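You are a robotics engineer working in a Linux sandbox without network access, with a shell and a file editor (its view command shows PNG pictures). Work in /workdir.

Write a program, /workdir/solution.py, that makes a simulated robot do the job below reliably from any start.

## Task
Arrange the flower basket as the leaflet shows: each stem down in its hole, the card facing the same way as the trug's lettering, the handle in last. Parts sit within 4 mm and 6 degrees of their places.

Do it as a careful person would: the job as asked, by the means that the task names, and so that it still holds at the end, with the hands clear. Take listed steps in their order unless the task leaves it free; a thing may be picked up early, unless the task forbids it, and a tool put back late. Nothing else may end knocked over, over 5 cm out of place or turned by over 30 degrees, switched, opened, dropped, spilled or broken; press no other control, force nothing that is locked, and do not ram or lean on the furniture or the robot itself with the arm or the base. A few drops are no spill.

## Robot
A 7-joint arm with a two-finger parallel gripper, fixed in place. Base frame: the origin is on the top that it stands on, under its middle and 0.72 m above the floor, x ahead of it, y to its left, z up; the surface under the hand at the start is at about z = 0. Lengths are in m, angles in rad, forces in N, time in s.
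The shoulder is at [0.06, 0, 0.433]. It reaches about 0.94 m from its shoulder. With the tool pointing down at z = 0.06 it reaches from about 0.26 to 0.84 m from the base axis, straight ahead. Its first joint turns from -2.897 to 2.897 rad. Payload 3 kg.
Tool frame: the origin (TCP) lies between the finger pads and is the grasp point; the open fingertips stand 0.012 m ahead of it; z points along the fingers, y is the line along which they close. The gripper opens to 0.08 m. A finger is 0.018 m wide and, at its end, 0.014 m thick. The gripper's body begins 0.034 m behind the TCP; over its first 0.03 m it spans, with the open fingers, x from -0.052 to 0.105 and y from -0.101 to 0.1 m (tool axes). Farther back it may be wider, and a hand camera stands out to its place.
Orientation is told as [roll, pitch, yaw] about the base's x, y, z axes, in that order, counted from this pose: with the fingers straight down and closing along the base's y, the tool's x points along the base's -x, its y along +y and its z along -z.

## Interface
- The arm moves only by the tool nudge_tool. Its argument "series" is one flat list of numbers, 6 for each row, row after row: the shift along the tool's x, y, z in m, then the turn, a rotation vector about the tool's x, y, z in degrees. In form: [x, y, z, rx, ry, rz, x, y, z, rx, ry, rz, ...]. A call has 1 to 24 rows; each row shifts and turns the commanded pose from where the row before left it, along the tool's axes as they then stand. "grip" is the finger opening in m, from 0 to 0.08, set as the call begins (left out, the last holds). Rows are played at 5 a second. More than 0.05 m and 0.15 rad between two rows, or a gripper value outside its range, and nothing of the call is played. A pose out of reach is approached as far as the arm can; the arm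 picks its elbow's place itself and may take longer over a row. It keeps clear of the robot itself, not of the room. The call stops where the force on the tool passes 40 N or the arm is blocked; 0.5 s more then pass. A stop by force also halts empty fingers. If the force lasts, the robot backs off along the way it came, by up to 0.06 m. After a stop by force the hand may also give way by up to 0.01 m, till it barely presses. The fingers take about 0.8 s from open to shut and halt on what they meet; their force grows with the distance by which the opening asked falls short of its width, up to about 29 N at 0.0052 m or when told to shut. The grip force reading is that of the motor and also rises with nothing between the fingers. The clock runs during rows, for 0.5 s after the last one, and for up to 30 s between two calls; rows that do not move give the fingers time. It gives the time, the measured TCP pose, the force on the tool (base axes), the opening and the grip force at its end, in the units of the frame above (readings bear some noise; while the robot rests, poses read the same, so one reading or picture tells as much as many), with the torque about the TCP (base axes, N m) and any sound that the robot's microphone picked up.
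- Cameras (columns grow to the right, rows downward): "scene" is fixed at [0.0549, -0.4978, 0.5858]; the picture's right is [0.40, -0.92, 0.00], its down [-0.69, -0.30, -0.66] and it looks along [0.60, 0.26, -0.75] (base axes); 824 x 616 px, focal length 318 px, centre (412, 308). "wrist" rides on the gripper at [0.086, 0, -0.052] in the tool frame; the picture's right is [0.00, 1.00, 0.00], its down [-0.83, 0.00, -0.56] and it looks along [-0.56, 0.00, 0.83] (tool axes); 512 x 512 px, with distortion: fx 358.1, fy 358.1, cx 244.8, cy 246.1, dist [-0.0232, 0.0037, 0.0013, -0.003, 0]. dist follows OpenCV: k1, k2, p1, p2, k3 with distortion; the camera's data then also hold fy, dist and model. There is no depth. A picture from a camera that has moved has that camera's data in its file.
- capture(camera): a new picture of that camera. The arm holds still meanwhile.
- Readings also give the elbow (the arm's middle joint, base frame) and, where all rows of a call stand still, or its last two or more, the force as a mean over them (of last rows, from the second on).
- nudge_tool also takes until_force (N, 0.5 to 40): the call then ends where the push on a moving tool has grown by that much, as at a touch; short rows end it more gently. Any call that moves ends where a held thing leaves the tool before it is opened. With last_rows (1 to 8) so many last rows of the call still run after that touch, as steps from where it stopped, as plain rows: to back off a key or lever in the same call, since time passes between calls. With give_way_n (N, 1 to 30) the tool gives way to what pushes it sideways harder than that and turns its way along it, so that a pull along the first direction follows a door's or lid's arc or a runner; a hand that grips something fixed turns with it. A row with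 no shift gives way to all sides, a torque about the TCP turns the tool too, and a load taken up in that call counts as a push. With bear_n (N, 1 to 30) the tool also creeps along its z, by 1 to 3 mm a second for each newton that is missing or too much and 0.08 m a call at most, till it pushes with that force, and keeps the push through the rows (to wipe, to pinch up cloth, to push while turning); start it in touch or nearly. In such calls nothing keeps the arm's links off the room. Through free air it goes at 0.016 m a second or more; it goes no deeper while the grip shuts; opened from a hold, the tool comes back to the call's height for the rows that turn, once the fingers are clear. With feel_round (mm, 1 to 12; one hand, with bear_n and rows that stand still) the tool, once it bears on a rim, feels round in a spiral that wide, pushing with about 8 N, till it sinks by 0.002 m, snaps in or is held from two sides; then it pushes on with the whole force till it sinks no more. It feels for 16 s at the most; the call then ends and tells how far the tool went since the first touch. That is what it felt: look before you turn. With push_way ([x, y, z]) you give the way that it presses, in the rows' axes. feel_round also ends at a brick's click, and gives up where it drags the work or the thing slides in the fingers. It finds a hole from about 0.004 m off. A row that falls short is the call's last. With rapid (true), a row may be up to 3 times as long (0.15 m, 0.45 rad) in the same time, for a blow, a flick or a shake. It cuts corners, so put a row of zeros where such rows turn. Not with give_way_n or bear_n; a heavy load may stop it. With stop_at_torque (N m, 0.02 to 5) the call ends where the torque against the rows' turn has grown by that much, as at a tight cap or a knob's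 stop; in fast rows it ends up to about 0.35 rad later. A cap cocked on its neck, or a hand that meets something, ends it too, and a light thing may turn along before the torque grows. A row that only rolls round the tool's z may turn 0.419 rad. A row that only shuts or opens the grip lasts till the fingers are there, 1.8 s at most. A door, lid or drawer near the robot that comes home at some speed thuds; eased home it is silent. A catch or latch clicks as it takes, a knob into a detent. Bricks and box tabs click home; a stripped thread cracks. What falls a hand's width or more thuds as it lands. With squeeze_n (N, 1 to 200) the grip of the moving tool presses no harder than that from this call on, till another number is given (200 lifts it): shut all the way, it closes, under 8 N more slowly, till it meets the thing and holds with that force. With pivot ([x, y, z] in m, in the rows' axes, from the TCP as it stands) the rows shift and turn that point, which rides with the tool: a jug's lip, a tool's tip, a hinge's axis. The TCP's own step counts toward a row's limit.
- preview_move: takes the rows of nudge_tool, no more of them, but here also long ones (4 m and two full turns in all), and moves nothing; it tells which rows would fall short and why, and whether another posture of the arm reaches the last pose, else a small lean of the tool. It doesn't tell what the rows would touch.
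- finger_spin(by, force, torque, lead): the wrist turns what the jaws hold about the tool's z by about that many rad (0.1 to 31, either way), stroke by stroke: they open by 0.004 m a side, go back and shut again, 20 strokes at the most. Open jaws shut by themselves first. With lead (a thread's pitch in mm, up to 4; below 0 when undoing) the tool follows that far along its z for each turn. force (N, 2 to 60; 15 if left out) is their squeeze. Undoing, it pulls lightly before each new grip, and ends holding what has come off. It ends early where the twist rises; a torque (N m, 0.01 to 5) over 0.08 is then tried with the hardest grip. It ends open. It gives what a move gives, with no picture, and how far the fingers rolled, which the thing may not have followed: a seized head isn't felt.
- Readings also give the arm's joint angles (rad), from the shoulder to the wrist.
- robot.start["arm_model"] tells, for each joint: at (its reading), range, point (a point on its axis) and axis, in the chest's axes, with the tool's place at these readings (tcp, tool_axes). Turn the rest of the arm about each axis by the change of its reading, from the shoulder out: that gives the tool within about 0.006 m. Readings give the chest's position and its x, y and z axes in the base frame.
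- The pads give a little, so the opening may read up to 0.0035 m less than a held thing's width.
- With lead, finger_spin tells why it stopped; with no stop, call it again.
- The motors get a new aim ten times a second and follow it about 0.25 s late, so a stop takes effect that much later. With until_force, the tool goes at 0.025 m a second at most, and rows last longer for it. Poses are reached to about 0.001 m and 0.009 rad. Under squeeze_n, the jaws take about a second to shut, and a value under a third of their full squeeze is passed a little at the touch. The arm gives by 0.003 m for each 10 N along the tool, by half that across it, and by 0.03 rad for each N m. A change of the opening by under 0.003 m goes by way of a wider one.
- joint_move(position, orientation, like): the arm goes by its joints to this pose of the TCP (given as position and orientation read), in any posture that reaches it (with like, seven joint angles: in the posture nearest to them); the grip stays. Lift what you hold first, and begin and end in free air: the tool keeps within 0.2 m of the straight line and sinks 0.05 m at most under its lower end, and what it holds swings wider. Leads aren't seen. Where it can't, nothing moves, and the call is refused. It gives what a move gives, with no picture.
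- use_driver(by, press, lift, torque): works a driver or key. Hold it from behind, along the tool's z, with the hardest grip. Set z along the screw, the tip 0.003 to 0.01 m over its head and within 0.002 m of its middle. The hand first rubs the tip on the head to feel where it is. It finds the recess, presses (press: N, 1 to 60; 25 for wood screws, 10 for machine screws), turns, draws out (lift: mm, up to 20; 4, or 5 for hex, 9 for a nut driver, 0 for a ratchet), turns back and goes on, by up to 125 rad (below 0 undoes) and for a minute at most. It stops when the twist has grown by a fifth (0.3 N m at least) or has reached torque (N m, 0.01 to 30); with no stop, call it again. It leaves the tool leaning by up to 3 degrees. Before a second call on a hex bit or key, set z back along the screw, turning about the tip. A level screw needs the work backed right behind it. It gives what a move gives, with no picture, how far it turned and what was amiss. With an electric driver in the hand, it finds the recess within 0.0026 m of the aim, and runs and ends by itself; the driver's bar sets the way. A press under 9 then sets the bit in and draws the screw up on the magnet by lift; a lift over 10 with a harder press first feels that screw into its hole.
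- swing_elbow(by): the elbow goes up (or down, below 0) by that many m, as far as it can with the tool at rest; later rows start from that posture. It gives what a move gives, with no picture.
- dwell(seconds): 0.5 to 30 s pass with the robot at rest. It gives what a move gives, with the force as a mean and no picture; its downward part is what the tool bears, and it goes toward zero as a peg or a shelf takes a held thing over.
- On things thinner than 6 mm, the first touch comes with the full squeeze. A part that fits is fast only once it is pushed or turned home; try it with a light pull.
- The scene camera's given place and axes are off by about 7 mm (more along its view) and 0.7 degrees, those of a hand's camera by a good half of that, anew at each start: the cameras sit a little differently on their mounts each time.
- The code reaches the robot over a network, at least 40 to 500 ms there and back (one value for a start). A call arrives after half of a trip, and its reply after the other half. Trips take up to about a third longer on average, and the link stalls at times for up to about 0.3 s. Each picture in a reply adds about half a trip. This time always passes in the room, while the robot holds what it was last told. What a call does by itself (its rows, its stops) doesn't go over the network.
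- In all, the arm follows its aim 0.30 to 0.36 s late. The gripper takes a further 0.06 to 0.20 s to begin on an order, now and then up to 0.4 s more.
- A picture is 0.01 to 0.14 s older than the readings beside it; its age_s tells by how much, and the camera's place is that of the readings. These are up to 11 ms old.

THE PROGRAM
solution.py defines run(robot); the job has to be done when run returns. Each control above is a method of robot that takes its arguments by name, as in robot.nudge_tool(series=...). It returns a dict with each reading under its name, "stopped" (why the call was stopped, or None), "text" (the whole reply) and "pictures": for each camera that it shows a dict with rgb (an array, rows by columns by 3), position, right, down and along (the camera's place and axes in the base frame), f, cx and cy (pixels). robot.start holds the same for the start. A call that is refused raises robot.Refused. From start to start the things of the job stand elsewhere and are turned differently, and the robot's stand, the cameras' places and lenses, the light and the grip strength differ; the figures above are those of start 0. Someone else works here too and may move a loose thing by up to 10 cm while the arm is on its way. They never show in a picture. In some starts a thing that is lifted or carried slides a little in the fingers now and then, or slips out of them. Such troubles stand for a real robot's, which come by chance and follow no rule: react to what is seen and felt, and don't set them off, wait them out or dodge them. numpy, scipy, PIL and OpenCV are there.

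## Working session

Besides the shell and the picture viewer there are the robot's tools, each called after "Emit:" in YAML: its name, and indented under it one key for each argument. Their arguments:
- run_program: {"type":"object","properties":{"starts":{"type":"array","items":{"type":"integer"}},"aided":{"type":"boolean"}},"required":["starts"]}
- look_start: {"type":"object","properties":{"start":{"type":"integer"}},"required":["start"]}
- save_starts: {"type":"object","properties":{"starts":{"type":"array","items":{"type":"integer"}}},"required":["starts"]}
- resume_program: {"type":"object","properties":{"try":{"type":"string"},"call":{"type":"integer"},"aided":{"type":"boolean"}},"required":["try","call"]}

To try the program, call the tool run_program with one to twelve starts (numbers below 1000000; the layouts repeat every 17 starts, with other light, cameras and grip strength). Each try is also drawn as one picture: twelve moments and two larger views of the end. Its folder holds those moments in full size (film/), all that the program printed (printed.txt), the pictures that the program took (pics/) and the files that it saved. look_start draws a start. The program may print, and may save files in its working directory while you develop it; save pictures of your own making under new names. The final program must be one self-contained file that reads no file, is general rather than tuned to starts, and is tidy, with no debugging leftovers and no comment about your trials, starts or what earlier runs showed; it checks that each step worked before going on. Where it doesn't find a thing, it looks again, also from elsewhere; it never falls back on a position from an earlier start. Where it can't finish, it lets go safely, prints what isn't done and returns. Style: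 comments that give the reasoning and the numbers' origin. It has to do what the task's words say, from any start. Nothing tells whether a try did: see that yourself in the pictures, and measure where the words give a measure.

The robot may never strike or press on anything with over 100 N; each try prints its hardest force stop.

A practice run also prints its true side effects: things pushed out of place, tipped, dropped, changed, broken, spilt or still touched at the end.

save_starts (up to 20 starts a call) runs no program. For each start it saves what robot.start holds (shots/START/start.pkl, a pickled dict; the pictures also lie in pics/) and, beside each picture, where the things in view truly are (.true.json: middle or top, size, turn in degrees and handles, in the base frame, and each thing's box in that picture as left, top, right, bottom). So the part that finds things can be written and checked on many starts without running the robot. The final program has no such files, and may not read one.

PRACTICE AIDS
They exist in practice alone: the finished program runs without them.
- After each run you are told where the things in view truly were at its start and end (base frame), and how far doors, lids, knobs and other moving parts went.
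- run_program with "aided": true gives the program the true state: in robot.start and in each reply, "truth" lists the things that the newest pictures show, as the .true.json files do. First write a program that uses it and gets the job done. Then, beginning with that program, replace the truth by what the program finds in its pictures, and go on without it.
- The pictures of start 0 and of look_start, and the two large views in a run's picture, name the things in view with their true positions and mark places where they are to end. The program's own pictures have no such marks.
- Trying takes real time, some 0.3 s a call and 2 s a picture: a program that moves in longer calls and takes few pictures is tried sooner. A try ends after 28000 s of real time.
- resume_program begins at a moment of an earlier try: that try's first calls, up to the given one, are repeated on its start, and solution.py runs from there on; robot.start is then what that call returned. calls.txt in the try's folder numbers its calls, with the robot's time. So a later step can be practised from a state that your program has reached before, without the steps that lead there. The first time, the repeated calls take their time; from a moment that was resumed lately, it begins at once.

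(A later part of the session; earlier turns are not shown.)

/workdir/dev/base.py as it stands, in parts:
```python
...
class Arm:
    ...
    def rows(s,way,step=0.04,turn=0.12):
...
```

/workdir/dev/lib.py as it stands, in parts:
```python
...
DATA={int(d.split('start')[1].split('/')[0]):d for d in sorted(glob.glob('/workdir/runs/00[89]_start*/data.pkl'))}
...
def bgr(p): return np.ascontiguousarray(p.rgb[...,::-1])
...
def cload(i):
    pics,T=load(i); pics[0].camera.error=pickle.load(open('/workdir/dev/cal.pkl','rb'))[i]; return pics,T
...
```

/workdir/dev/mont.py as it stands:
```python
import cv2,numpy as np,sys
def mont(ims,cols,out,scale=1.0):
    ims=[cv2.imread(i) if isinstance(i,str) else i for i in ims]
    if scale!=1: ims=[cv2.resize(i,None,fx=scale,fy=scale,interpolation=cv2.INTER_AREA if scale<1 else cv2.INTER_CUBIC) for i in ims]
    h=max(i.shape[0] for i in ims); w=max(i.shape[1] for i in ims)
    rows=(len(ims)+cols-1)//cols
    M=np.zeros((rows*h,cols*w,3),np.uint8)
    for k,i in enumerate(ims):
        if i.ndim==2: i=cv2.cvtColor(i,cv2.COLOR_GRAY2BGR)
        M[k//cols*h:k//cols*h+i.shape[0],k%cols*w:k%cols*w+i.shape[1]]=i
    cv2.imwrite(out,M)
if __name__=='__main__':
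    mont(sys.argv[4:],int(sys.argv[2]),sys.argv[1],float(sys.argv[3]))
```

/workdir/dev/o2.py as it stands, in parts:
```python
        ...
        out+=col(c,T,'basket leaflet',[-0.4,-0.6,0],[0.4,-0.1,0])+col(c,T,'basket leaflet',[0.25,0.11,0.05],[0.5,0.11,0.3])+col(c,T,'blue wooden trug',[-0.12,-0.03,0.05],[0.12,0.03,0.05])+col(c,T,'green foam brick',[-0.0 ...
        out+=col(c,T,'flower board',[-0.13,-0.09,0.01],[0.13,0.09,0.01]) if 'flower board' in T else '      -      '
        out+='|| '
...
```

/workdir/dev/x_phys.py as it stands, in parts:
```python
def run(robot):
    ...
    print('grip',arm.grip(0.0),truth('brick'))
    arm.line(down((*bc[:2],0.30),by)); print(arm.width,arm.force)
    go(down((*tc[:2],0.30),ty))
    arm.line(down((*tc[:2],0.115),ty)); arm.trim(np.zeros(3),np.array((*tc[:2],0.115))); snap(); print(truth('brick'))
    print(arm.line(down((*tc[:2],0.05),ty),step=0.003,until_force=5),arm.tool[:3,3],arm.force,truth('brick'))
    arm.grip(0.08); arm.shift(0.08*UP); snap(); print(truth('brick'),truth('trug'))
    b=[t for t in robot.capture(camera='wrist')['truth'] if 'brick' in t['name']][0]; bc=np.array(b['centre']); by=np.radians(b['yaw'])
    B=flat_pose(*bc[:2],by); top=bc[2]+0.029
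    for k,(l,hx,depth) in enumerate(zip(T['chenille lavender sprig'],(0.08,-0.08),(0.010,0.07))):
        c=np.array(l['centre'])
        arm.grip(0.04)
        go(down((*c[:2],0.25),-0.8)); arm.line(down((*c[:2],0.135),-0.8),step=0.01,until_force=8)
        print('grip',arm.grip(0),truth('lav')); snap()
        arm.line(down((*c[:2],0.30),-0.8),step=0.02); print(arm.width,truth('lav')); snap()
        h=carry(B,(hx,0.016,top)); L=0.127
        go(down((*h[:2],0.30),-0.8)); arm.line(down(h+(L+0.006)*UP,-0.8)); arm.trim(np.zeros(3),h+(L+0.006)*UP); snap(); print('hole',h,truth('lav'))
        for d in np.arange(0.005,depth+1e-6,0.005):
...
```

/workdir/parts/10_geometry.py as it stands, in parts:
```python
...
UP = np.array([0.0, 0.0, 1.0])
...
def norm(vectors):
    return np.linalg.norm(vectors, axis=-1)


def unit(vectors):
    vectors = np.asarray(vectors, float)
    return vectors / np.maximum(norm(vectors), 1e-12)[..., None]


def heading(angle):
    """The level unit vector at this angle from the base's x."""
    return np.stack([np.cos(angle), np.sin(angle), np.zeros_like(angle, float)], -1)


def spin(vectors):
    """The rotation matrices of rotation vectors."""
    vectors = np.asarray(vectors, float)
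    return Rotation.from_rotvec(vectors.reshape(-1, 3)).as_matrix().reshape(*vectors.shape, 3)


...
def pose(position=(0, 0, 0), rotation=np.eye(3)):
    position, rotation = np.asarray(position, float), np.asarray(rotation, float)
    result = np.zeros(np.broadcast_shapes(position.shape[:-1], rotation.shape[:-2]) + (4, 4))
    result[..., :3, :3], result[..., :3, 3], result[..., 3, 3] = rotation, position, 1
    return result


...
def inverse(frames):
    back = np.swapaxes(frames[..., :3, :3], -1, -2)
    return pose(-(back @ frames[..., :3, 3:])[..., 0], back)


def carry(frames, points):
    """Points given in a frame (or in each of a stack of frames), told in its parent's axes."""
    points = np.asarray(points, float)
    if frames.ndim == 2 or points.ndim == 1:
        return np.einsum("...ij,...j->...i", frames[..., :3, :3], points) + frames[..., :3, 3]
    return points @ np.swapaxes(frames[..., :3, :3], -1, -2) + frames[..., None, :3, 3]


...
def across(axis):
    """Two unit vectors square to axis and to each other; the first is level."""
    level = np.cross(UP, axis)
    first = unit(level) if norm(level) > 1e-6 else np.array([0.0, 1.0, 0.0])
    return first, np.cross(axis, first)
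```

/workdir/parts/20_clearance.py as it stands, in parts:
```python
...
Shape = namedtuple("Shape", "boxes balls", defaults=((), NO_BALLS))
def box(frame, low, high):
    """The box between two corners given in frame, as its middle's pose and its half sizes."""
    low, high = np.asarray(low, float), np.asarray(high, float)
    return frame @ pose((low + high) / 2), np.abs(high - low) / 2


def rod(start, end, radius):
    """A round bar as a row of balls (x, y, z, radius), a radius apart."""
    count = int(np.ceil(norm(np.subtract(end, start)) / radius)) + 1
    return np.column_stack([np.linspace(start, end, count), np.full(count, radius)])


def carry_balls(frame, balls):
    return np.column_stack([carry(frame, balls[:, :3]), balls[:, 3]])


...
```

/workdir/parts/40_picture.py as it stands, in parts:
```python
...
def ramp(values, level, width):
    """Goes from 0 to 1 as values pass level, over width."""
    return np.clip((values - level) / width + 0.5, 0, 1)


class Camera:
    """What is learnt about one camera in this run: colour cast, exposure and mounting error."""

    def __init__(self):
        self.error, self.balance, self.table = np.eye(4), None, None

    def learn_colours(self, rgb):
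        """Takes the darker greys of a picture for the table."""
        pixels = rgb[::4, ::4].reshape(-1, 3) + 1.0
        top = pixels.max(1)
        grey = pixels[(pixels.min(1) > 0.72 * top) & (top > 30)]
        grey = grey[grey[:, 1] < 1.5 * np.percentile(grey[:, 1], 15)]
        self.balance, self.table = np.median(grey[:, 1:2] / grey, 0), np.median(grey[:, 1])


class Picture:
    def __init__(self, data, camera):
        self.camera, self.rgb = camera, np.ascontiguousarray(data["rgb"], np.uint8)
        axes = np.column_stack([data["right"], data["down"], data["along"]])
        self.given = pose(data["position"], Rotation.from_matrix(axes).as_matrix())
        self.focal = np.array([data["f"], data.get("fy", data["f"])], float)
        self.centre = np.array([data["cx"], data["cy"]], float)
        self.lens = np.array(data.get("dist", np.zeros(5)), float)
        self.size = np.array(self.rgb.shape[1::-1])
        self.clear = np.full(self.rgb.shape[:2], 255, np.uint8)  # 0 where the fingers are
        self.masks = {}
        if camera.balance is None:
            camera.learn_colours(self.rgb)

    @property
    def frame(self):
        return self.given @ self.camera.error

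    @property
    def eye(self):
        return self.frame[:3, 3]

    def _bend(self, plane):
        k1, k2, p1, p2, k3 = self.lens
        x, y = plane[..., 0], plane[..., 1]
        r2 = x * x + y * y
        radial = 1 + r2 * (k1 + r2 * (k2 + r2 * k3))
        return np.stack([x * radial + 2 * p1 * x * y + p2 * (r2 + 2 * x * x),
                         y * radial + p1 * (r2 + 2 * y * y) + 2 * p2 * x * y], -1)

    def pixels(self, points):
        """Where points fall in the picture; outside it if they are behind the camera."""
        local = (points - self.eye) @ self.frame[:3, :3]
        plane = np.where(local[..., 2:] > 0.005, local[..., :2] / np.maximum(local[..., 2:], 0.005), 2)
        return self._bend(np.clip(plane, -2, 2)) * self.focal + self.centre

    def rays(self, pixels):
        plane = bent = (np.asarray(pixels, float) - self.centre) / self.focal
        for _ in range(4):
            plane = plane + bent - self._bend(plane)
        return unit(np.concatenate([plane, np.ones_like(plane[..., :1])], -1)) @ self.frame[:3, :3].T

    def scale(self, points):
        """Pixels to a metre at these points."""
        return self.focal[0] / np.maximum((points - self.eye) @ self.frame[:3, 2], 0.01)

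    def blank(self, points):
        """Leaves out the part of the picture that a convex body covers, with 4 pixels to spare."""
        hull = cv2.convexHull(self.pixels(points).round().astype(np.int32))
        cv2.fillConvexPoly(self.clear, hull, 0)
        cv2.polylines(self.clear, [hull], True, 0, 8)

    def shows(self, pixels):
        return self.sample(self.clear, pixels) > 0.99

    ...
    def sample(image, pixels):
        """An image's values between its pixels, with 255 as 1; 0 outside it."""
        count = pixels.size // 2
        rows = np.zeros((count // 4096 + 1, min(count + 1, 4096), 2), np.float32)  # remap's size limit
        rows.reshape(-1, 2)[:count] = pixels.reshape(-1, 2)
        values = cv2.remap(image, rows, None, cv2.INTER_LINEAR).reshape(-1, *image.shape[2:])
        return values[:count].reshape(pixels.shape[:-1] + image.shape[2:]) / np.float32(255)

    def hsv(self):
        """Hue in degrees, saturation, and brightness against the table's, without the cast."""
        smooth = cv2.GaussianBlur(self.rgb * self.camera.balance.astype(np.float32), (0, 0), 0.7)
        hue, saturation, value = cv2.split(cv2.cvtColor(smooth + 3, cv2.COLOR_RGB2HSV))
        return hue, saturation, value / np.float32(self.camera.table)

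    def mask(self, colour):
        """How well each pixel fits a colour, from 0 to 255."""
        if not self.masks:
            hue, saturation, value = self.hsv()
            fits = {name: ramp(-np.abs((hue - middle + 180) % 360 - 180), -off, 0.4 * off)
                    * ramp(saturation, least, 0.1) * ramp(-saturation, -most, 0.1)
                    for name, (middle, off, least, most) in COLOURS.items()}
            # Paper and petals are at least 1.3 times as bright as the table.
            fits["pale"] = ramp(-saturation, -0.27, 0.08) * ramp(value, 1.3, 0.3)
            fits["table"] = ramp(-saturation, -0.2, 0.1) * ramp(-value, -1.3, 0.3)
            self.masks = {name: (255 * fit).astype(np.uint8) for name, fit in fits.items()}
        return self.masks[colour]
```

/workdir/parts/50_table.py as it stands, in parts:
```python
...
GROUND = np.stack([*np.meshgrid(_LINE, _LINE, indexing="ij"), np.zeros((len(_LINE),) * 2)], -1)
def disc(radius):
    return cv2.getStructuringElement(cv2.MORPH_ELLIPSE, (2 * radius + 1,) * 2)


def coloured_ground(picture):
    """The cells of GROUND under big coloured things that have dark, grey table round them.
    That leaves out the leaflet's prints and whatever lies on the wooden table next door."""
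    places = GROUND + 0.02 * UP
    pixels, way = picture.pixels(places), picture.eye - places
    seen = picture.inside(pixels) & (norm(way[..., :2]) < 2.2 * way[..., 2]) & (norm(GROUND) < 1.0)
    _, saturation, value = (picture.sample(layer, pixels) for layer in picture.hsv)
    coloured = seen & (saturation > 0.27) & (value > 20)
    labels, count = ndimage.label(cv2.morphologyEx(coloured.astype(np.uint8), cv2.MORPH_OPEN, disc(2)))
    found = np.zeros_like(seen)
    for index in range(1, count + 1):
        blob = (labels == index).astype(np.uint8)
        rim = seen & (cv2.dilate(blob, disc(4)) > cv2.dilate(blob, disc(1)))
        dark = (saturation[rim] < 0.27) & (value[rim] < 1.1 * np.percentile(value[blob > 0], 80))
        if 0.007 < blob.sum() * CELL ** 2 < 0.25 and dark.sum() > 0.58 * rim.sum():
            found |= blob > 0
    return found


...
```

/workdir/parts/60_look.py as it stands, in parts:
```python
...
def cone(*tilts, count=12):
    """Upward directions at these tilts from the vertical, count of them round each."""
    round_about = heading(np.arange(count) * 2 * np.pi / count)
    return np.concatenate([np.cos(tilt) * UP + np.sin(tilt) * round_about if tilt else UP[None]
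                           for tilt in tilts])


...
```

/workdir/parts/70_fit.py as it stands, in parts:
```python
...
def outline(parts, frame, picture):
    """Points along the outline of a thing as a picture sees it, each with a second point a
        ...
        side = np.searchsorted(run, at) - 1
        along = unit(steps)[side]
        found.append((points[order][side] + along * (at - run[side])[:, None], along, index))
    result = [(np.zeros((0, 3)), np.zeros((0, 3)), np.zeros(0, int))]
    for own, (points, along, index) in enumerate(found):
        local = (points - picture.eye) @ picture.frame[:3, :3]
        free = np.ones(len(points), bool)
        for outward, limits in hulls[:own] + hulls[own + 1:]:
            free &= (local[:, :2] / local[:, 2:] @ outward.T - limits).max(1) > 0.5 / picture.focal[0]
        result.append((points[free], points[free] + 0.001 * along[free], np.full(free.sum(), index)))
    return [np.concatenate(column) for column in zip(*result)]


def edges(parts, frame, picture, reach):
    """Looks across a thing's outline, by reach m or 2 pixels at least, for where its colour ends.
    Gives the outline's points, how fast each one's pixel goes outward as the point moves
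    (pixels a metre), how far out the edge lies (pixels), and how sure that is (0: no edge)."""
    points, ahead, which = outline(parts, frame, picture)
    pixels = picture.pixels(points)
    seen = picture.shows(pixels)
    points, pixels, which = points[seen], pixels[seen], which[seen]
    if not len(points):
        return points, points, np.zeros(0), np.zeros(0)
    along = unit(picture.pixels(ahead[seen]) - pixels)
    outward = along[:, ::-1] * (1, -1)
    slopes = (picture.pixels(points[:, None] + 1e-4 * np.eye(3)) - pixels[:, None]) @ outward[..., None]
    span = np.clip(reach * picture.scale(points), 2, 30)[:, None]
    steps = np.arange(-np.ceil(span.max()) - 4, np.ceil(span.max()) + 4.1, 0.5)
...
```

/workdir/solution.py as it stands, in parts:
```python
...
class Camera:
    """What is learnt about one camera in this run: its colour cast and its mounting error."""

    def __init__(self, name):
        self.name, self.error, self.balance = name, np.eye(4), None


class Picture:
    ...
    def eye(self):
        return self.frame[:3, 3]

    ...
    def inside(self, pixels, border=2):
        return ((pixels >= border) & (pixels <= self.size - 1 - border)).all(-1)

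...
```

View /workdir/tmp/m.png

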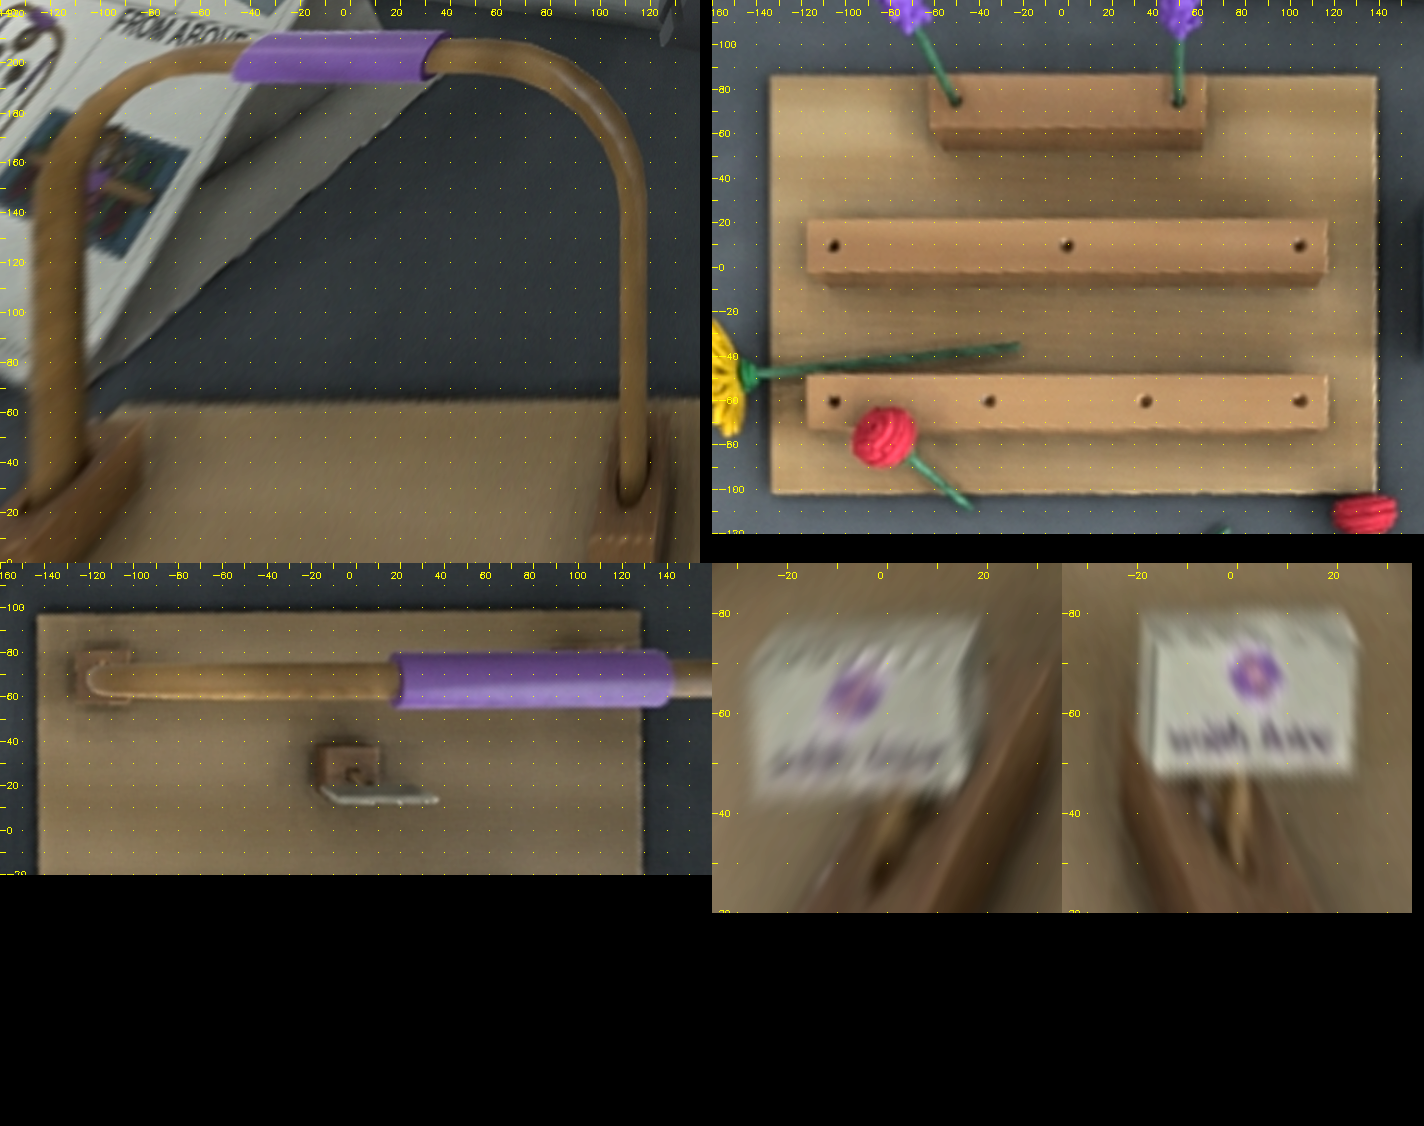

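```bash
cd /workdir; cat > parts/65_things.py <<'E'


# ---------------------------------------------------------------------------------------------
# The things of the job. Their measures were taken from calibrated pictures of the hand's camera.
# ---------------------------------------------------------------------------------------------

# A convex piece of one colour; its outline is checked every spacing m and counts by trust.
Part = namedtuple("Part", "colour points spacing trust", defaults=(0.004, 1.0))
# parts: what a fit sees; shape: what the hand keeps off; marks: (colour, points, weight), the
# colours that a search expects (weight above 0) or rules out; anchor: (colours, point, radius),
# where a search begins; turns: the orientations that it tries; level: the score that it needs.
Kind = namedtuple("Kind", "name parts shape marks anchor turns level")


class Thing:
    def __init__(self, kind, frame):
        self.kind, self.frame = kind, frame

    def shape(self, frame=None):
        frame = self.frame if frame is None else frame
        boxes, balls = self.kind.shape
        return Shape([(frame @ own, half) for own, half in boxes], carry_balls(frame, balls))


def lattice(xs, ys, zs):
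    return np.array(list(itertools.product(*map(np.atleast_1d, (xs, ys, zs)))), float)


def corners(low, high, bevel=0.0):
    middle, half = np.add(low, high) / 2, np.subtract(high, low) / 2
    insets = bevel * (1 - np.eye(3)) if bevel else np.zeros((1, 3))
    return (middle + lattice(*[(-1, 1)] * 3) * (half - insets[:, None])).reshape(-1, 3)


def lathe(*profile, count=20):
    """Rings round the z axis, each given as (z, radius) in mm."""
    ring = heading(np.arange(count) * 2 * np.pi / count)
    return np.concatenate([z * UP + radius * ring for z, radius in profile]) / 1000


def tube(start, end, radius):
    first, second = across(unit(np.subtract(end, start)))
    ring = lathe((0, 1000 * radius), count=12)[:, :2] @ np.array([first, second])
    return np.concatenate([start + ring, end + ring])


def rim(half_x, half_y, z):
    """Points round a rectangle."""
    return np.concatenate([lattice(half_x * np.linspace(-0.85, 0.85, 5), (-half_y, half_y), z),
                           lattice((-half_x, half_x), half_y * np.linspace(-0.7, 0.7, 3), z)])


def solid(*spans):
    return [box(np.eye(4), low, high) for low, high in spans]


def yaws(step, whole=360):
    return spin(np.radians(np.arange(0, whole, step))[:, None] * UP)


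ON_ITS_BACK = spin((-np.pi / 2, 0, 0))

# The trug: origin under its middle, x along it, the lettering on its -y side.
TRUG_SPAN = (-0.1255, -0.0375, 0), (0.1255, 0.0375, 0.05)
TRUG = Kind("trug", [Part("blue", corners(*TRUG_SPAN))], Shape(solid(TRUG_SPAN)),
            [("blue", rim(0.118, 0.031, 0.048), 1), ("blue", rim(0.15, 0.062, 0.04), -1)],
            (("blue", "green"), (0, 0, 0.045), None), yaws(6, 180), 0.55)
TRUG_FLOOR = 0.012

# The brick: origin under its middle, x along it; five holes in each of two rows.
BRICK_SPAN = (-0.1, -0.027, 0), (0.1, 0.027, 0.058)
BRICK = Kind("brick", [Part("green", corners(*BRICK_SPAN, 0.0012))], Shape(solid(BRICK_SPAN)),
             [("green", rim(0.092, 0.02, 0.05), 1), ("green", rim(0.125, 0.052, 0.045), -1)],
             (("green",), (0, 0, 0.05), None), yaws(6, 180), 0.55)
BRICK_TOP, HOLE_PITCH, HOLE_ROW, HOLE_DEPTH = 0.058, 0.04, 0.016, 0.028

# The two boards: origin under the middle; the flowers' one has three rails, the other three blocks.
BOARD_SPAN = (-0.145, -0.1, 0), (0.145, 0.1, 0.008)
RAILS = [((-half, y - 0.012, 0), (half, y + 0.012, 0.034))
         for half, y in ((0.117, -0.06), (0.117, 0.01), (0.062, 0.075))]
BLOCKS = [((x - 0.013, y - 0.013, 0), (x + 0.013, y + 0.013, 0.036))
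          for x, y in ((-0.113, 0.07), (0.113, 0.07), (0, 0.023))]
RACK, BOARD = (Kind(name, [Part("wood", corners(*BOARD_SPAN), 0.008)], Shape(solid(BOARD_SPAN, *on_it)),
                    [("wood", rim(0.135, 0.09, 0.008), 1), ("wood", rim(0.165, 0.12, 0.008), -1)],
                    (("wood", "green"), (0, 0, 0.008), None), yaws(6, 180), 0.45)
               for name, on_it in (("flower board", RAILS), ("handle board", BLOCKS)))

# The leaflet: origin under the middle of its front foot, y toward the wall. It leans back.
LEAFLET_LEAN, LEAFLET_HALF, LEAFLET_HEIGHT, LEAFLET_DEPTH = 0.468, 0.21, 0.297, 0.193
SHEET = pose(rotation=spin((-LEAFLET_LEAN, 0, 0)))
LEAFLET = Kind(
    "leaflet", [Part("pale", carry(SHEET, lattice((-LEAFLET_HALF, LEAFLET_HALF), 0, (0, LEAFLET_HEIGHT))), 0.008)],
    Shape([box(SHEET, (-LEAFLET_HALF, -0.003, 0), (LEAFLET_HALF, 0.1, LEAFLET_HEIGHT + 0.003))]),
    [("pale", carry(SHEET, lattice(np.linspace(-0.2, 0.2, 9), 0, 0.012)), 0.5),
     ("pale", carry(SHEET, lattice((-0.2, 0.2), 0, (0.04, 0.08, 0.12, 0.2))), 0.5),
     ("pale", lattice(np.linspace(-0.2, 0.2, 9), -0.015, 0), -0.6),
     ("pale", carry(SHEET, lattice((-0.235, 0.235), 0, (0.01, 0.03, 0.05))), -0.6)],
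    (("pale",), (0, 0.006, 0.012), None), yaws(5), 0.6)

# The handle: origin between the tips of its legs, x along its bar, z up.
LEG_X, BAR_Z, CANE, WRAP, WRAP_HALF, BEND = 0.113, 0.195, 0.005, 0.007, 0.036, 0.06
_ANGLES = np.linspace(0, np.pi / 2, 5)
_HALF_ARCH = np.array([(LEG_X, 0, 0.028), (LEG_X, 0, 0.08), *np.column_stack(
    [LEG_X - BEND + BEND * np.cos(_ANGLES), 0 * _ANGLES, BAR_Z - BEND + BEND * np.sin(_ANGLES)]),
    (WRAP_HALF, 0, BAR_Z)])
CANES = [(a * (side, 1, 1), b * (side, 1, 1)) for side in (-1, 1) for a, b in zip(_HALF_ARCH, _HALF_ARCH[1:])]
TIPS = [(np.array((x, 0, 0)), np.array((x, 0, 0.028))) for x in (-LEG_X, LEG_X)]
_WRAP = (-WRAP_HALF, 0, BAR_Z), (WRAP_HALF, 0, BAR_Z)
HANDLE = Kind(
    "handle", [Part("purple", tube(*_WRAP, WRAP), 0.002)] + [Part("wood", tube(a, b, CANE)) for a, b in CANES],
    Shape(balls=np.concatenate([rod(*_WRAP, WRAP)] + [rod(a, b, CANE + 0.001) for a, b in CANES + TIPS])),
    [("purple", lattice(np.linspace(-0.03, 0.03, 7), 0, BAR_Z), 0.5),
     ("purple", lattice((-0.048, 0.048), 0, BAR_Z), -0.5),
     ("wood", np.array([(a + b) / 2 for a, b in CANES]), 0.5),
     ("wood", np.array([(a + b) / 2 + (0, y, 0) for a, b in CANES for y in (-0.02, 0.02)]), -0.2)],
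    (("purple",), (0, 0, BAR_Z), 0.018), np.concatenate([yaws(3, 180), yaws(3) @ ON_ITS_BACK]), 0.55)

# The card: origin at the tip of its pick, z up, the print on its -y side.
CARD_SPAN = (-0.02, -0.0015, 0.044), (0.02, 0.0015, 0.074)
CARD = Kind(
    "card", [Part("pale", corners(*CARD_SPAN), 0.002)],
    Shape(solid(CARD_SPAN), rod((0, 0, 0.002), (0, 0, 0.044), 0.0025)),
    [("pale", lattice((-0.016, -0.008, 0.008, 0.016), 0, (0.048, 0.059, 0.07)), 1),
     ("pale", np.concatenate([lattice((-0.028, 0.028), 0, (0.05, 0.068)), lattice((-0.01, 0.01), 0, (0.036, 0.082))]), -0.7),
     ("wood", lattice(0, 0, (0.025, 0.032, 0.039)), 0.2)],
    (("pale",), (0, 0, 0.059), 0.017), np.concatenate([yaws(6, 180), yaws(6) @ ON_ITS_BACK]), 0.55)

# Flowers: origin at the stem's tip, z toward the head. A search tries 1500 even directions.
STEM = 0.0022
_RISE = np.linspace(-0.9999, 0.9999, 1500)
_AXES = heading(np.arange(1500) * 2.39996) * np.sqrt(1 - _RISE[:, None] ** 2) + _RISE[:, None] * UP
ANY_AXIS = spin(unit(np.cross(UP, _AXES)) * np.arccos(_RISE)[:, None])


def flower(name, colours, calyx, head):
    """A flower from the (z, radius) profiles of its calyx and its head, in mm."""
    neck, (widest, radius) = calyx[0][0], max(head, key=lambda ring: ring[1])
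    middle = (head[0][0] + head[-1][0]) / 2
    parts = [Part("green", lathe((0, 1.2), (2, 1000 * STEM), (neck, 1000 * STEM), count=12), 0.002),
             Part(colours[0], lathe(*head), 0.002, 0.15), Part("green", lathe(*calyx), 0.002, 0.15)]
    along = np.linspace(3, neck, 10)
    inner = [(z, 0.7 * r) for z, r in head[1:-1]]
    marks = [(colours[0], lathe(*inner, count=6), 0.5), (colours[0], lathe((widest, 1.5 * radius + 4), count=8), -0.3),
             ("green", lattice(0, 0, along / 1000), 0.5), ("green", lattice(0, 0, (-0.006, -0.01)), -0.1),
             ("green", lathe((along[2], 12), (along[6], 12), count=4), -0.3)]
    balls = [rod((0, 0, STEM), (0, 0, neck / 1000), STEM)]
    for z, r in calyx + head:
        ring = lathe((z, max(r - 3, 0)), count=int(max(1, 1.3 * (r - 3))))
        balls.append(np.column_stack([ring, np.full(len(ring), 0.003)]))
    return Kind(name, parts, Shape(balls=np.concatenate(balls)), marks,
                (colours, (0, 0, middle / 1000), radius / 1000), ANY_AXIS, 0.5)


_ROSE = [(45, 4), (52, 8)], [(52, 9), (56, 14), (61, 14.5), (67, 12.5), (72, 7)]
RED_ROSE, PINK_ROSE = flower("red rose", ("red",), *_ROSE), flower("pink rose", ("pink",), *_ROSE)
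DAISY = flower("daisy", ("pale", "yellow"), [(87, 4), (94, 7)], [(94, 7), (99, 15), (104, 20), (106, 18)])
SUNFLOWER = flower("sunflower", ("yellow",), [(116, 5), (125, 9)], [(125, 10), (132, 21), (139, 27), (141, 26)])
LAVENDER = flower("lavender", ("purple",), [(82, 2.2), (85, 3)], [(85, 5), (92, 8.5), (110, 8.5), (130, 7.5), (145, 4)])
STANDING = (0.02, 0.02, 1e-5, 1e-5, 1e-5, 0.2)
E
cat > parts/72_search.py <<'E'


# ---------------------------------------------------------------------------------------------
# Searching pictures for a kind of thing.
# ---------------------------------------------------------------------------------------------


def evidence(pictures, colour, points):
    """How well points fit a colour, over the pictures that show them; near ones count more."""
    total, count = np.zeros(points.shape[:-1]), np.zeros(points.shape[:-1])
    for picture in pictures:
        pixels = picture.pixels(points)
        weight = picture.sample(picture.clear, pixels) * np.minimum(picture.scale(points) / 700, 2)
        total += weight * picture.sample(picture.mask(colour), pixels)
        count += weight
    # What no picture shows is neither for nor against.
    return (total + 0.03) / (count + 0.1)


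def score(kind, frames, pictures):
    """About 1 for a pose that fits the pictures well, 0 for one that does not."""
    return sum(weight * evidence(pictures, colour, carry(frames, points)).mean(-1)
               for colour, points, weight in kind.marks)


def showing(pictures, point, within=0.9):
    """The pictures that have a point in view, nearest first."""
    near = [each for each in pictures if each.shows(each.pixels(point)) and norm(each.eye - point) < within]
    return sorted(near, key=lambda each: norm(each.eye - point))


def climb(kind, frame, pictures, steps):
    """The best pose near a frame and its score, by random trials in ever smaller steps."""
    chance, anchor = np.random.default_rng(0), pose(kind.anchor[1])
    for size in (1, 1, 0.7, 0.5, 0.35, 0.25):
        trials = chance.normal(size=(120, 6)) * steps * size
        trials[0] = 0
        frames = frame @ anchor @ pose(trials[:, :3], spin(trials[:, 3:])) @ inverse(anchor)
        scores = score(kind, frames, pictures)
        frame = frames[scores.argmax()]
    return scores.max(), frame


def blob_seeds(kind, pictures):
    """Places where several pictures agree on a patch of the anchor's colour and size."""
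    colours, _, radius = kind.anchor
    heights, found = np.arange(0.005, 0.26, 0.005), [np.zeros((0, 3))]
    for picture, colour in itertools.product(pictures, colours):
        patches = cv2.morphologyEx(picture.mask(colour) & picture.clear, cv2.MORPH_CLOSE, disc(2))
        _, _, stats, middles = cv2.connectedComponentsWithStats((patches > 127).astype(np.uint8))
        for area, ray in zip(stats[1:, 4], picture.rays(middles[1:])):
            if ray[2] < -0.3 and area > 12:
                places = picture.eye + ray * ((heights - picture.eye[2]) / ray[2])[:, None]
                size = area / (np.pi * (radius * picture.scale(places)) ** 2)
                found.append(places[(size > 0.06) & (size < 6) & (norm(places) < 1.05)])
    places = np.concatenate(found)
    probes = places[:, None] + np.concatenate([0.3 * radius * cone(1.5, count=4), 2.2 * radius * cone(1.5, count=6)])
    fit = sum(evidence(pictures, colour, probes) for colour in colours)
    return best_apart(places, fit[:, :4].mean(1) - fit[:, 4:].mean(1), 0.2, 0.02, 10)


def best_apart(places, scores, level, apart, most):
    """The best-scoring places, no two of them nearer than apart."""
    chosen, scores = [], scores.copy()
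    while len(chosen) < most and scores.max(initial=0) > level:
        chosen.append(places[scores.argmax()])
        scores[norm(places - chosen[-1]) < apart] = 0
    return chosen


def search(kind, pictures):
    """Things of a kind that the pictures show, each with its score, best first."""
    colours, anchor, radius = kind.anchor
    if radius:
        groups = [seed[None] for seed in blob_seeds(kind, pictures)]
        steps = (0.003,) * 3 + (0.06,) * 3
    else:
        # A big thing stands flat: try it on every second cell that has its colour.
        places = GROUND[::2, ::2].reshape(-1, 3) + anchor[2] * UP
        places = places[sum(evidence(pictures, colour, places) for colour in colours) > 0.5]
        rough = kind._replace(marks=[(colour, points[::2], weight) for colour, points, weight in kind.marks])
        scores = np.max([score(rough, pose(places - turn @ anchor, turn), pictures)
                         for turn in kind.turns[::2]], 0)
        groups = [places[norm(places - seed) < 0.03] for seed in best_apart(places, scores, 0.2, 0.06, 5)]
        steps = (0.006, 0.006, 0, 0, 0, 0.04)
    found = []
    for places in groups:
        near = showing(pictures, places[0])[:6]
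        frames = pose(places[:, None] - kind.turns @ anchor, kind.turns).reshape(-1, 4, 4)
        frames = frames[frames[:, 2, 3] > -0.006]
        if near and len(frames):
            fit, frame = climb(kind, frames[score(kind, frames, near).argmax()], near, steps)
            found.append((fit, Thing(kind, frame)))
    chosen = []
    for fit, thing in sorted(found, key=lambda each: -each[0]):
        if all(norm(carry(thing.frame, anchor) - carry(other.frame, anchor)) > 1.5 * (radius or 0.08)
               for _, other in chosen):
            chosen.append((fit, thing))
    return chosen
E
cat >> dev/lib.py <<'E'
KN={'trug':TRUG,'brick':BRICK,'flower board':RACK,'handle board':BOARD,'leaflet':LEAFLET,'cane':HANDLE,'card':CARD,'red':RED_ROSE,'pink':PINK_ROSE,'daisy':DAISY,'sunfl':SUNFLOWER,'laven':LAVENDER}
MID={'trug':(0,0,.025),'brick':(0,0,.029),'flower board':(0,0,.017),'handle board':(0,0,.018),'leaflet':(0,.0965,.133),'cane':(0,0,.101),'card':(0,0,.037),'red':(0,0,.036),'pink':(0,0,.036),'daisy':(0,0,.054),'sunfl':(0,0,.071),'laven':(0,0,.0725)}
def terr(T,n,th):
    c=carry(th.frame,MID[n]); L=[t for t in T if n in t['name'] or ('board' in n and 'board' in t['name'])]
    if not L: return None,None
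    t=min(L,key=lambda t:norm(c-t['centre'])); return c-t['centre'],t
E
cat > dev/t_search.py <<'E'
exec(open('/workdir/dev/lib.py').read())
ids=[int(a) for a in sys.argv[1].split(',')] if len(sys.argv)>1 and sys.argv[1]!='all' else list(DATA)
names=sys.argv[2].split(',') if len(sys.argv)>2 else [n for n in KN if n!='handle board']
res={}
for i in ids:
    pics,T=cload(i); S=[p for p in pics if p.tag=='survey']; line='%2d(%d)'%(i,len(S)); tt=[]
    for n in names:
        t0=time.time(); F=search(KN[n],S); tt.append(time.time()-t0); res[i,n]=F
        cnt=2 if n in('red','pink','daisy','laven','flower board') else 1
        line+=' |'+n[:4]
        for fit,th in F[:cnt+1]:
            e,t=terr(T,n,th); d=999 if e is None else norm(e)*1000
            line+=' %.2f'%fit+('/%d'%d if d<30 else 'x')
    print(line,' %.1fs'%sum(tt),flush=True)
if len(sys.argv)==1 or len(sys.argv)==2 and sys.argv[1]=='all': pickle.dump({k:[(f,t.frame) for f,t in v] for k,v in res.items()},open('/workdir/dev/found.pkl','wb'))
E
python3 dev/t_search.py all
```

```text
 0(9) |trug 0.96/6 0.68x |bric 0.96/10 0.93x |flow 0.94/11 0.65/5 0.48x |leaf 0.70x 0.66/6 |cane 0.91/4 0.61x |card 0.99x 0.93x |red 0.68/5 0.58/4 0.51x |pink 0.91/4 0.89/11 0.89/5 |dais 0.78/1 0.66/1 0.59x |sunf 0.84/2 0.40x |lave 0.60x 0.58x 0.55/5  18.9s
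 4(12) |trug 0.97/5 0.68x |bric 0.96/9 0.72x |flow 0.84/10 0.70/9 0.55x |leaf 0.77/8 0.52x |cane 0.95/5 0.65x |card 1.04x 1.02x |red 0.91/5 0.86/3 0.74/8 |pink 0.92/12 0.91/16 0.87x |dais 0.89/9 0.88/0 0.76x |sunf 0.79/3 0.46x |lave 0.89/9 0.83/19 0.82x  27.5s
 6(4) |trug 0.97/3 0.69x |bric 0.96/4 0.28x |flow 0.96/11 0.83/11 0.45x |leaf 0.93/6 0.48x |cane 0.59x 0.53x |card 0.78x 0.71x |red 0.93/1 0.88/3 0.74x |pink 0.90/5 0.86/0 0.79x |dais 0.83/8 0.83/24 0.83/4 |sunf 0.92/1 0.64x |lave 0.64/9 0.61/2 0.59/16  11.6s
 1(12) |trug 0.96/1 0.66x |bric 0.99/13 0.67x |flow 0.92/2 0.83/9 0.62x |leaf 0.68x 0.65x |cane 0.96/5 0.84x |card 1.18/4 1.14x |red 0.92/7 0.88/0 0.68/2 |pink 0.92/3 0.91/5 0.87/3 |dais 0.62x 0.58x 0.56x |sunf 0.81/3 0.77x |lave 0.64/14 0.62x 0.57/5  24.9s
10(4) |trug 0.96/5 0.68x |bric 0.93/13 |flow 0.96/8 0.77/7 |leaf 0.87/9 0.47x |cane 0.86x 0.84/2 |card 0.77x 0.72x |red 0.88/3 0.73/0 0.64x |pink 0.90/3 0.84/5 0.84/5 |dais 0.82/2 0.57x 0.55/5 |sunf 0.90/2 0.58x |lave 0.52/3 0.48x 0.44x  10.5s
12(8) |trug 0.93/1 0.65x |bric 0.97/11 |flow 0.92/8 0.91/6 0.46x |leaf 0.64/7 0.50x |cane 0.89/8 0.51x |card 0.88x 0.75x |red 0.91/2 0.78/2 0.73x |pink 0.86/4 0.65x 0.65/22 |dais 0.48x 0.47x 0.42x |sunf 0.66/22 0.60x |lave 0.64x 0.58/7 0.53/9  18.7s
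14(12) |trug 0.93/7 0.50x |bric 0.99/16 0.85x |flow 0.97/11 0.95/4 |leaf 0.85/7 0.51x |cane 0.91/14 0.88x |card 1.19x 1.02x |red 0.94/11 0.78/0 0.61x |pink 0.82x 0.79x 0.75x |dais 0.61x 0.56x 0.56x |sunf 0.53x 0.51x |lave 0.76x 0.72x 0.70x  27.3s
15(4) |trug 0.95/5 0.49x |bric 0.96/9 0.32x |flow 0.96/11 0.66/7 0.36x |leaf 0.55x 0.47x |cane 0.92/8 0.60x |card 0.93x 0.91x |red 0.81/2 0.79/1 0.72x |pink 0.89/11 0.74/10 0.64x |dais 0.89/5 0.53x 0.51x |sunf 0.57x 0.52/6 |lave 0.67/6 0.62/5 0.61/15  11.6s
 2(5) |trug 0.95/6 0.64x |bric 0.97/11 0.87x |flow 0.92/14 0.84/7 |leaf 0.69x 0.49x |cane 0.91/3 0.62x |card 0.76x 0.72x |red 0.90/12 0.85x 0.85x |pink 0.90/7 0.87x 0.83x |dais 0.46x 0.46x 0.42x |sunf 0.70x 0.56x |lave 0.74x 0.71x 0.68x  13.4s
 3(5) |trug 0.97/1 0.46x |bric 0.95/8 0.13x |flow 0.93/7 0.81/12 |leaf 0.65x 0.50/9 |cane 0.75x 0.72x |card 0.83x 0.83x |red 0.94/1 0.90/2 0.62x |pink 0.92/4 0.82/1 0.79/5 |dais 0.93/1 0.85x 0.82/6 |sunf 0.64/2 0.59x |lave 0.48x 0.47x 0.46x  14.0s
 5(6) |trug 0.97/5 0.46x |bric 0.96/11 0.19x |flow 0.94/7 0.84/10 |leaf 0.65/19 0.52x |cane 0.91/5 0.53x |card 0.81x 0.77x |red 0.90/3 0.83/3 0.66x |pink 0.89/3 0.84/5 0.77/6 |dais 0.47x 0.46x 0.45x |sunf 0.65x 0.65x |lave 0.71x 0.50/5 0.48x  16.1s
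 7(6) |trug 0.97/2 0.70x |bric 0.95/9 0.83x |flow 0.95/6 0.87/5 |leaf 0.90/6 0.69x |cane 0.93/1 0.60x |card 0.92x 0.83x |red 0.93/1 0.76x 0.65x |pink 0.92/4 0.89/3 0.83x |dais 0.91/1 0.85/28 0.53x |sunf 0.81/0 0.47x |lave 0.82x 0.82x 0.68x  16.3s
 8(5) |trug 0.96/4 0.76x |bric 0.95/11 0.46x |flow 0.91/5 0.90/12 |leaf 0.87/4 0.31x |cane 0.94/15 0.92/6 |card 1.10/3 0.77x |red 0.91/1 0.87/3 0.66x |pink 0.92/3 0.84/7 0.80x |dais 0.77/3 0.59x 0.58/9 |sunf 0.77/0 0.52x |lave 0.59/7 0.51/12 0.50/9  11.9s
 9(12) |trug 0.92/7 0.63x |bric 0.99/9 0.42x |flow 0.96/10 0.92/1 |leaf 0.67x 0.59/7 |cane 0.96/6 0.76x |card 1.19/1 1.01x |red 0.92/3 0.86/1 0.85/8 |pink 0.93/2 0.72/1 0.53/6 |dais 0.93/2 0.53x 0.51x |sunf 0.90/2 0.59x |lave 0.65/9 0.64/23 0.61/14  28.7s
```

```bash
cd /workdir; cat >> dev/lib.py <<'E'
PAL={'blue':(255,100,0),'green':(0,200,0),'wood':(40,90,140),'yellow':(0,255,255),'purple':(255,0,160),'pink':(200,150,255),'red':(0,0,255),'pale':(255,255,255)}
def maskim(p):
    im=np.zeros(p.rgb.shape,np.float32)
    for k,c in PAL.items():
        m=p.mask(k)[...,None]/255.; im=im*(1-m)+m*np.array(c)
    return (im*(p.clear[...,None]>0)).astype(np.uint8)
def draw(im,p,th,col=(0,255,255)):
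    pts,_,_=outline(th.kind.parts,th.frame,p)
    for x,y in p.pixels(pts):
        if 0<=x<im.shape[1]-1 and 0<=y<im.shape[0]-1: im[int(round(y)),int(round(x))]=col
    return im
E
python3 - <<'E'
exec(open('/workdir/dev/lib.py').read())
ims=[]
for i,ks in ((14,(0,3,5)),(12,(0,2,4)),(2,(0,2,3))):
    pics,T=cload(i); print(pics[0].camera.table)
    for k in ks: ims+=[bgr(pics[k]),maskim(pics[k])]
mont(ims,6,'/workdir/tmp/m.png',0.55)
E
head -24 runs/009_start14/log.txt | cut -c1-70
```

```text
68.0
60.0
49.0
need 9736.0 1.9027455
0 [0.44 0.02 0.  ] (array([0.341, 0.077, 0.446]), array([ 0.311, -0.30
need 7093.0 1.5760038
1 [ 0.21 -0.34  0.  ] (array([ 0.209, -0.119,  0.403]), array([-0.232,
need 5511.0 1.3761226
2 [0.66 0.26 0.  ] (array([0.469, 0.371, 0.403]), array([0.532, 0.182,
need 3614.0 0.73879105
3 [0.61 0.61 0.  ] (array([0.499, 0.419, 0.404]), array([0.471, 0.593,
need 3345.0 0.7376306
4 [ 0.2  -0.36  0.  ] (array([ 0.2  , -0.139,  0.403]), array([-0.269,
need 3342.0 0.7373437
5 [ 0.2  -0.36  0.  ] (array([ 0.2  , -0.139,  0.403]), array([-0.269,
need 3342.0 0.7373437
6 [ 0.2  -0.36  0.  ] (array([ 0.2  , -0.139,  0.403]), array([-0.269,
need 3342.0 0.7373437
7 [ 0.2  -0.36  0.  ] (array([ 0.2  , -0.139,  0.403]), array([-0.269,
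need 3342.0 0.7373437
8 [ 0.2  -0.36  0.  ] (array([ 0.2  , -0.139,  0.403]), array([-0.269,
need 3342.0 0.7373437
9 [ 0.2  -0.36  0.  ] (array([ 0.2  , -0.139,  0.403]), array([-0.269,
need 3342.0 0.7373437
10 [ 0.2  -0.36  0.  ] (array([ 0.2  , -0.139,  0.403]), array([-0.269
need 3342.0 0.7373437
11 [ 0.2  -0.36  0.  ] (array([ 0.2  , -0.139,  0.403]), array([-0.269
```

View /workdir/tmp/m.png

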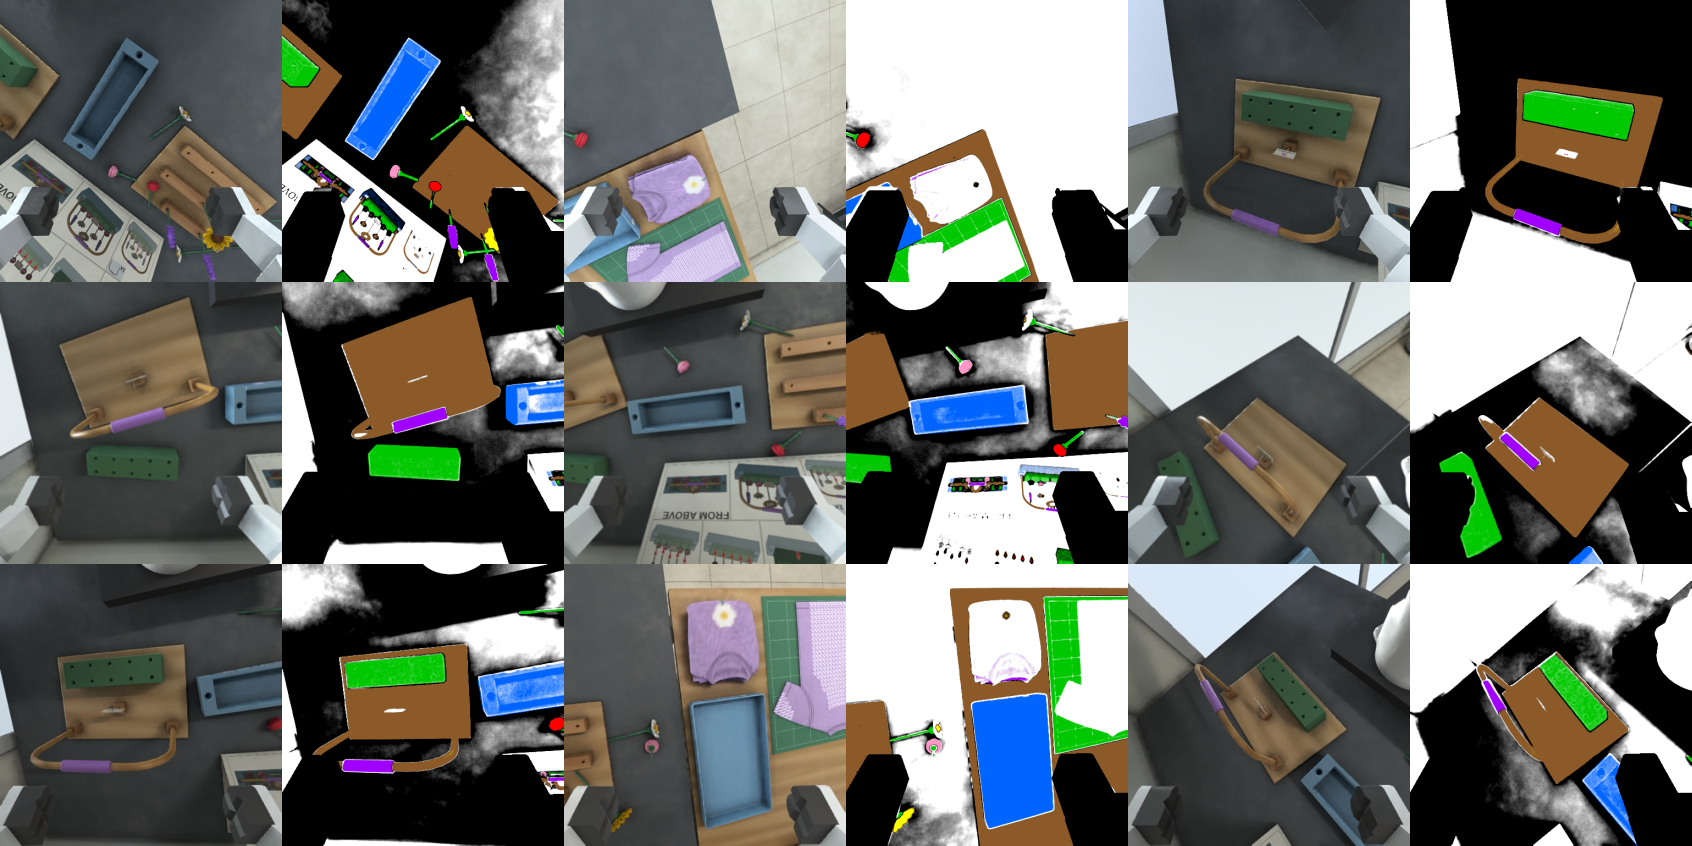

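```bash
cd /workdir; python3 - <<'E'
p='/workdir/parts/40_picture.py'
s=open(p).read()
a=s.index('class Picture:'); b=s.index('    def blank(')
s=s[:a]+'''class Picture:
    """A picture with its lens's distortion taken out."""

    def __init__(self, data, camera):
        self.camera, self.focal, self.masks = camera, data["f"], {}
        self.lens = np.array([[data["f"], 0, data["cx"]], [0, data.get("fy", data["f"]), data["cy"]], [0, 0, 1]])
        axes = np.column_stack([data["right"], data["down"], data["along"]])
        self.given = pose(data["position"], Rotation.from_matrix(axes).as_matrix())
        rgb = np.ascontiguousarray(data["rgb"], np.uint8)
        source = cv2.initUndistortRectifyMap(self.lens, np.array(data.get("dist", np.zeros(5)), float),
                                             None, self.lens, rgb.shape[1::-1], cv2.CV_32FC1)
        self.rgb = cv2.remap(rgb, *source, cv2.INTER_CUBIC, borderMode=cv2.BORDER_REPLICATE)
        self.clear = np.full(rgb.shape[:2], 255, np.uint8)  # 0 where the fingers are
        if camera.balance is None:
            camera.learn_colours(self.rgb)

    @property
    def frame(self):
        return self.given @ self.camera.error

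    @property
    def eye(self):
        return self.frame[:3, 3]

    def pixels(self, points):
        """Where points fall in the picture; outside it if they are behind the camera."""
        frame = self.frame
        scaled = self.lens @ frame[:3, :3].T @ (np.reshape(points, (-1, 3)) - frame[:3, 3]).T
        pixels = np.where(scaled[2] > 0.005, scaled[:2] / np.maximum(scaled[2], 0.005), -1000)
        return np.clip(pixels, -3000, 3000).T.reshape(np.shape(points)[:-1] + (2,))

    def rays(self, pixels):
        scaled = np.column_stack([pixels, np.ones(len(pixels))])
        return unit(scaled @ np.linalg.inv(self.lens).T) @ self.frame[:3, :3].T

    def scale(self, points):
        """Pixels to a metre at these points."""
        return self.focal / np.maximum((points - self.eye) @ self.frame[:3, 2], 0.01)

'''+s[b:]
a=s.index('            # Paper and petals'); b=s.index('            self.masks = {name')
s=s[:a]+'''            # The light varies more than twofold over the table, so paper and petals are told by
            # being greyish and brighter than what is round them, or by lying on wood.
            around = cv2.blur(cv2.erode(cv2.blur(value, (7, 7)), np.ones((15, 15))), (51, 51))
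            on_wood = cv2.blur(fits["wood"], (41, 41))
            fits["pale"] = ramp(-saturation, -0.3, 0.08) * ramp(value / around + 0.5 * on_wood, 1.5, 0.3)
'''+s[b:]
s=s.replace("return hue, saturation, value / np.float32(self.camera.table)","return hue, saturation, value").replace("and brightness against the table's, without the cast","and brightness, without the colour cast")
s=s.replace("self.error, self.balance, self.table = np.eye(4), None, None","self.error, self.balance = np.eye(4), None").replace("self.balance, self.table = np.median(grey[:, 1:2] / grey, 0), np.median(grey[:, 1])","self.balance = np.median(grey[:, 1:2] / grey, 0)").replace("colour cast, exposure and mounting error","its colour cast and its mounting error")
open(p,'w').write(s)
p='/workdir/parts/70_fit.py'
s=open(p).read(); s=s.replace("picture.focal[0]","picture.focal"); open(p,'w').write(s)
p='/workdir/parts/50_table.py'
s=open(p).read(); s=s.replace("picture.inside(pixels)","picture.shows(pixels)").replace("(picture.sample(layer, pixels) for layer in picture.hsv)","(255 * picture.sample(layer, pixels) for layer in picture.hsv())"); open(p,'w').write(s)
E
python3 - <<'E'
exec(open('/workdir/dev/lib.py').read())
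ims=[]
for i,ks in ((14,(0,2,5)),(12,(0,2,5)),(2,(0,2,3)),(10,(0,1,2))):
    pics,T=cload(i)
    for k in ks: ims+=[bgr(pics[k]),maskim(pics[k])]
mont(ims,6,'/workdir/tmp/m.png',0.5)
E
```

```text
(no output)
```

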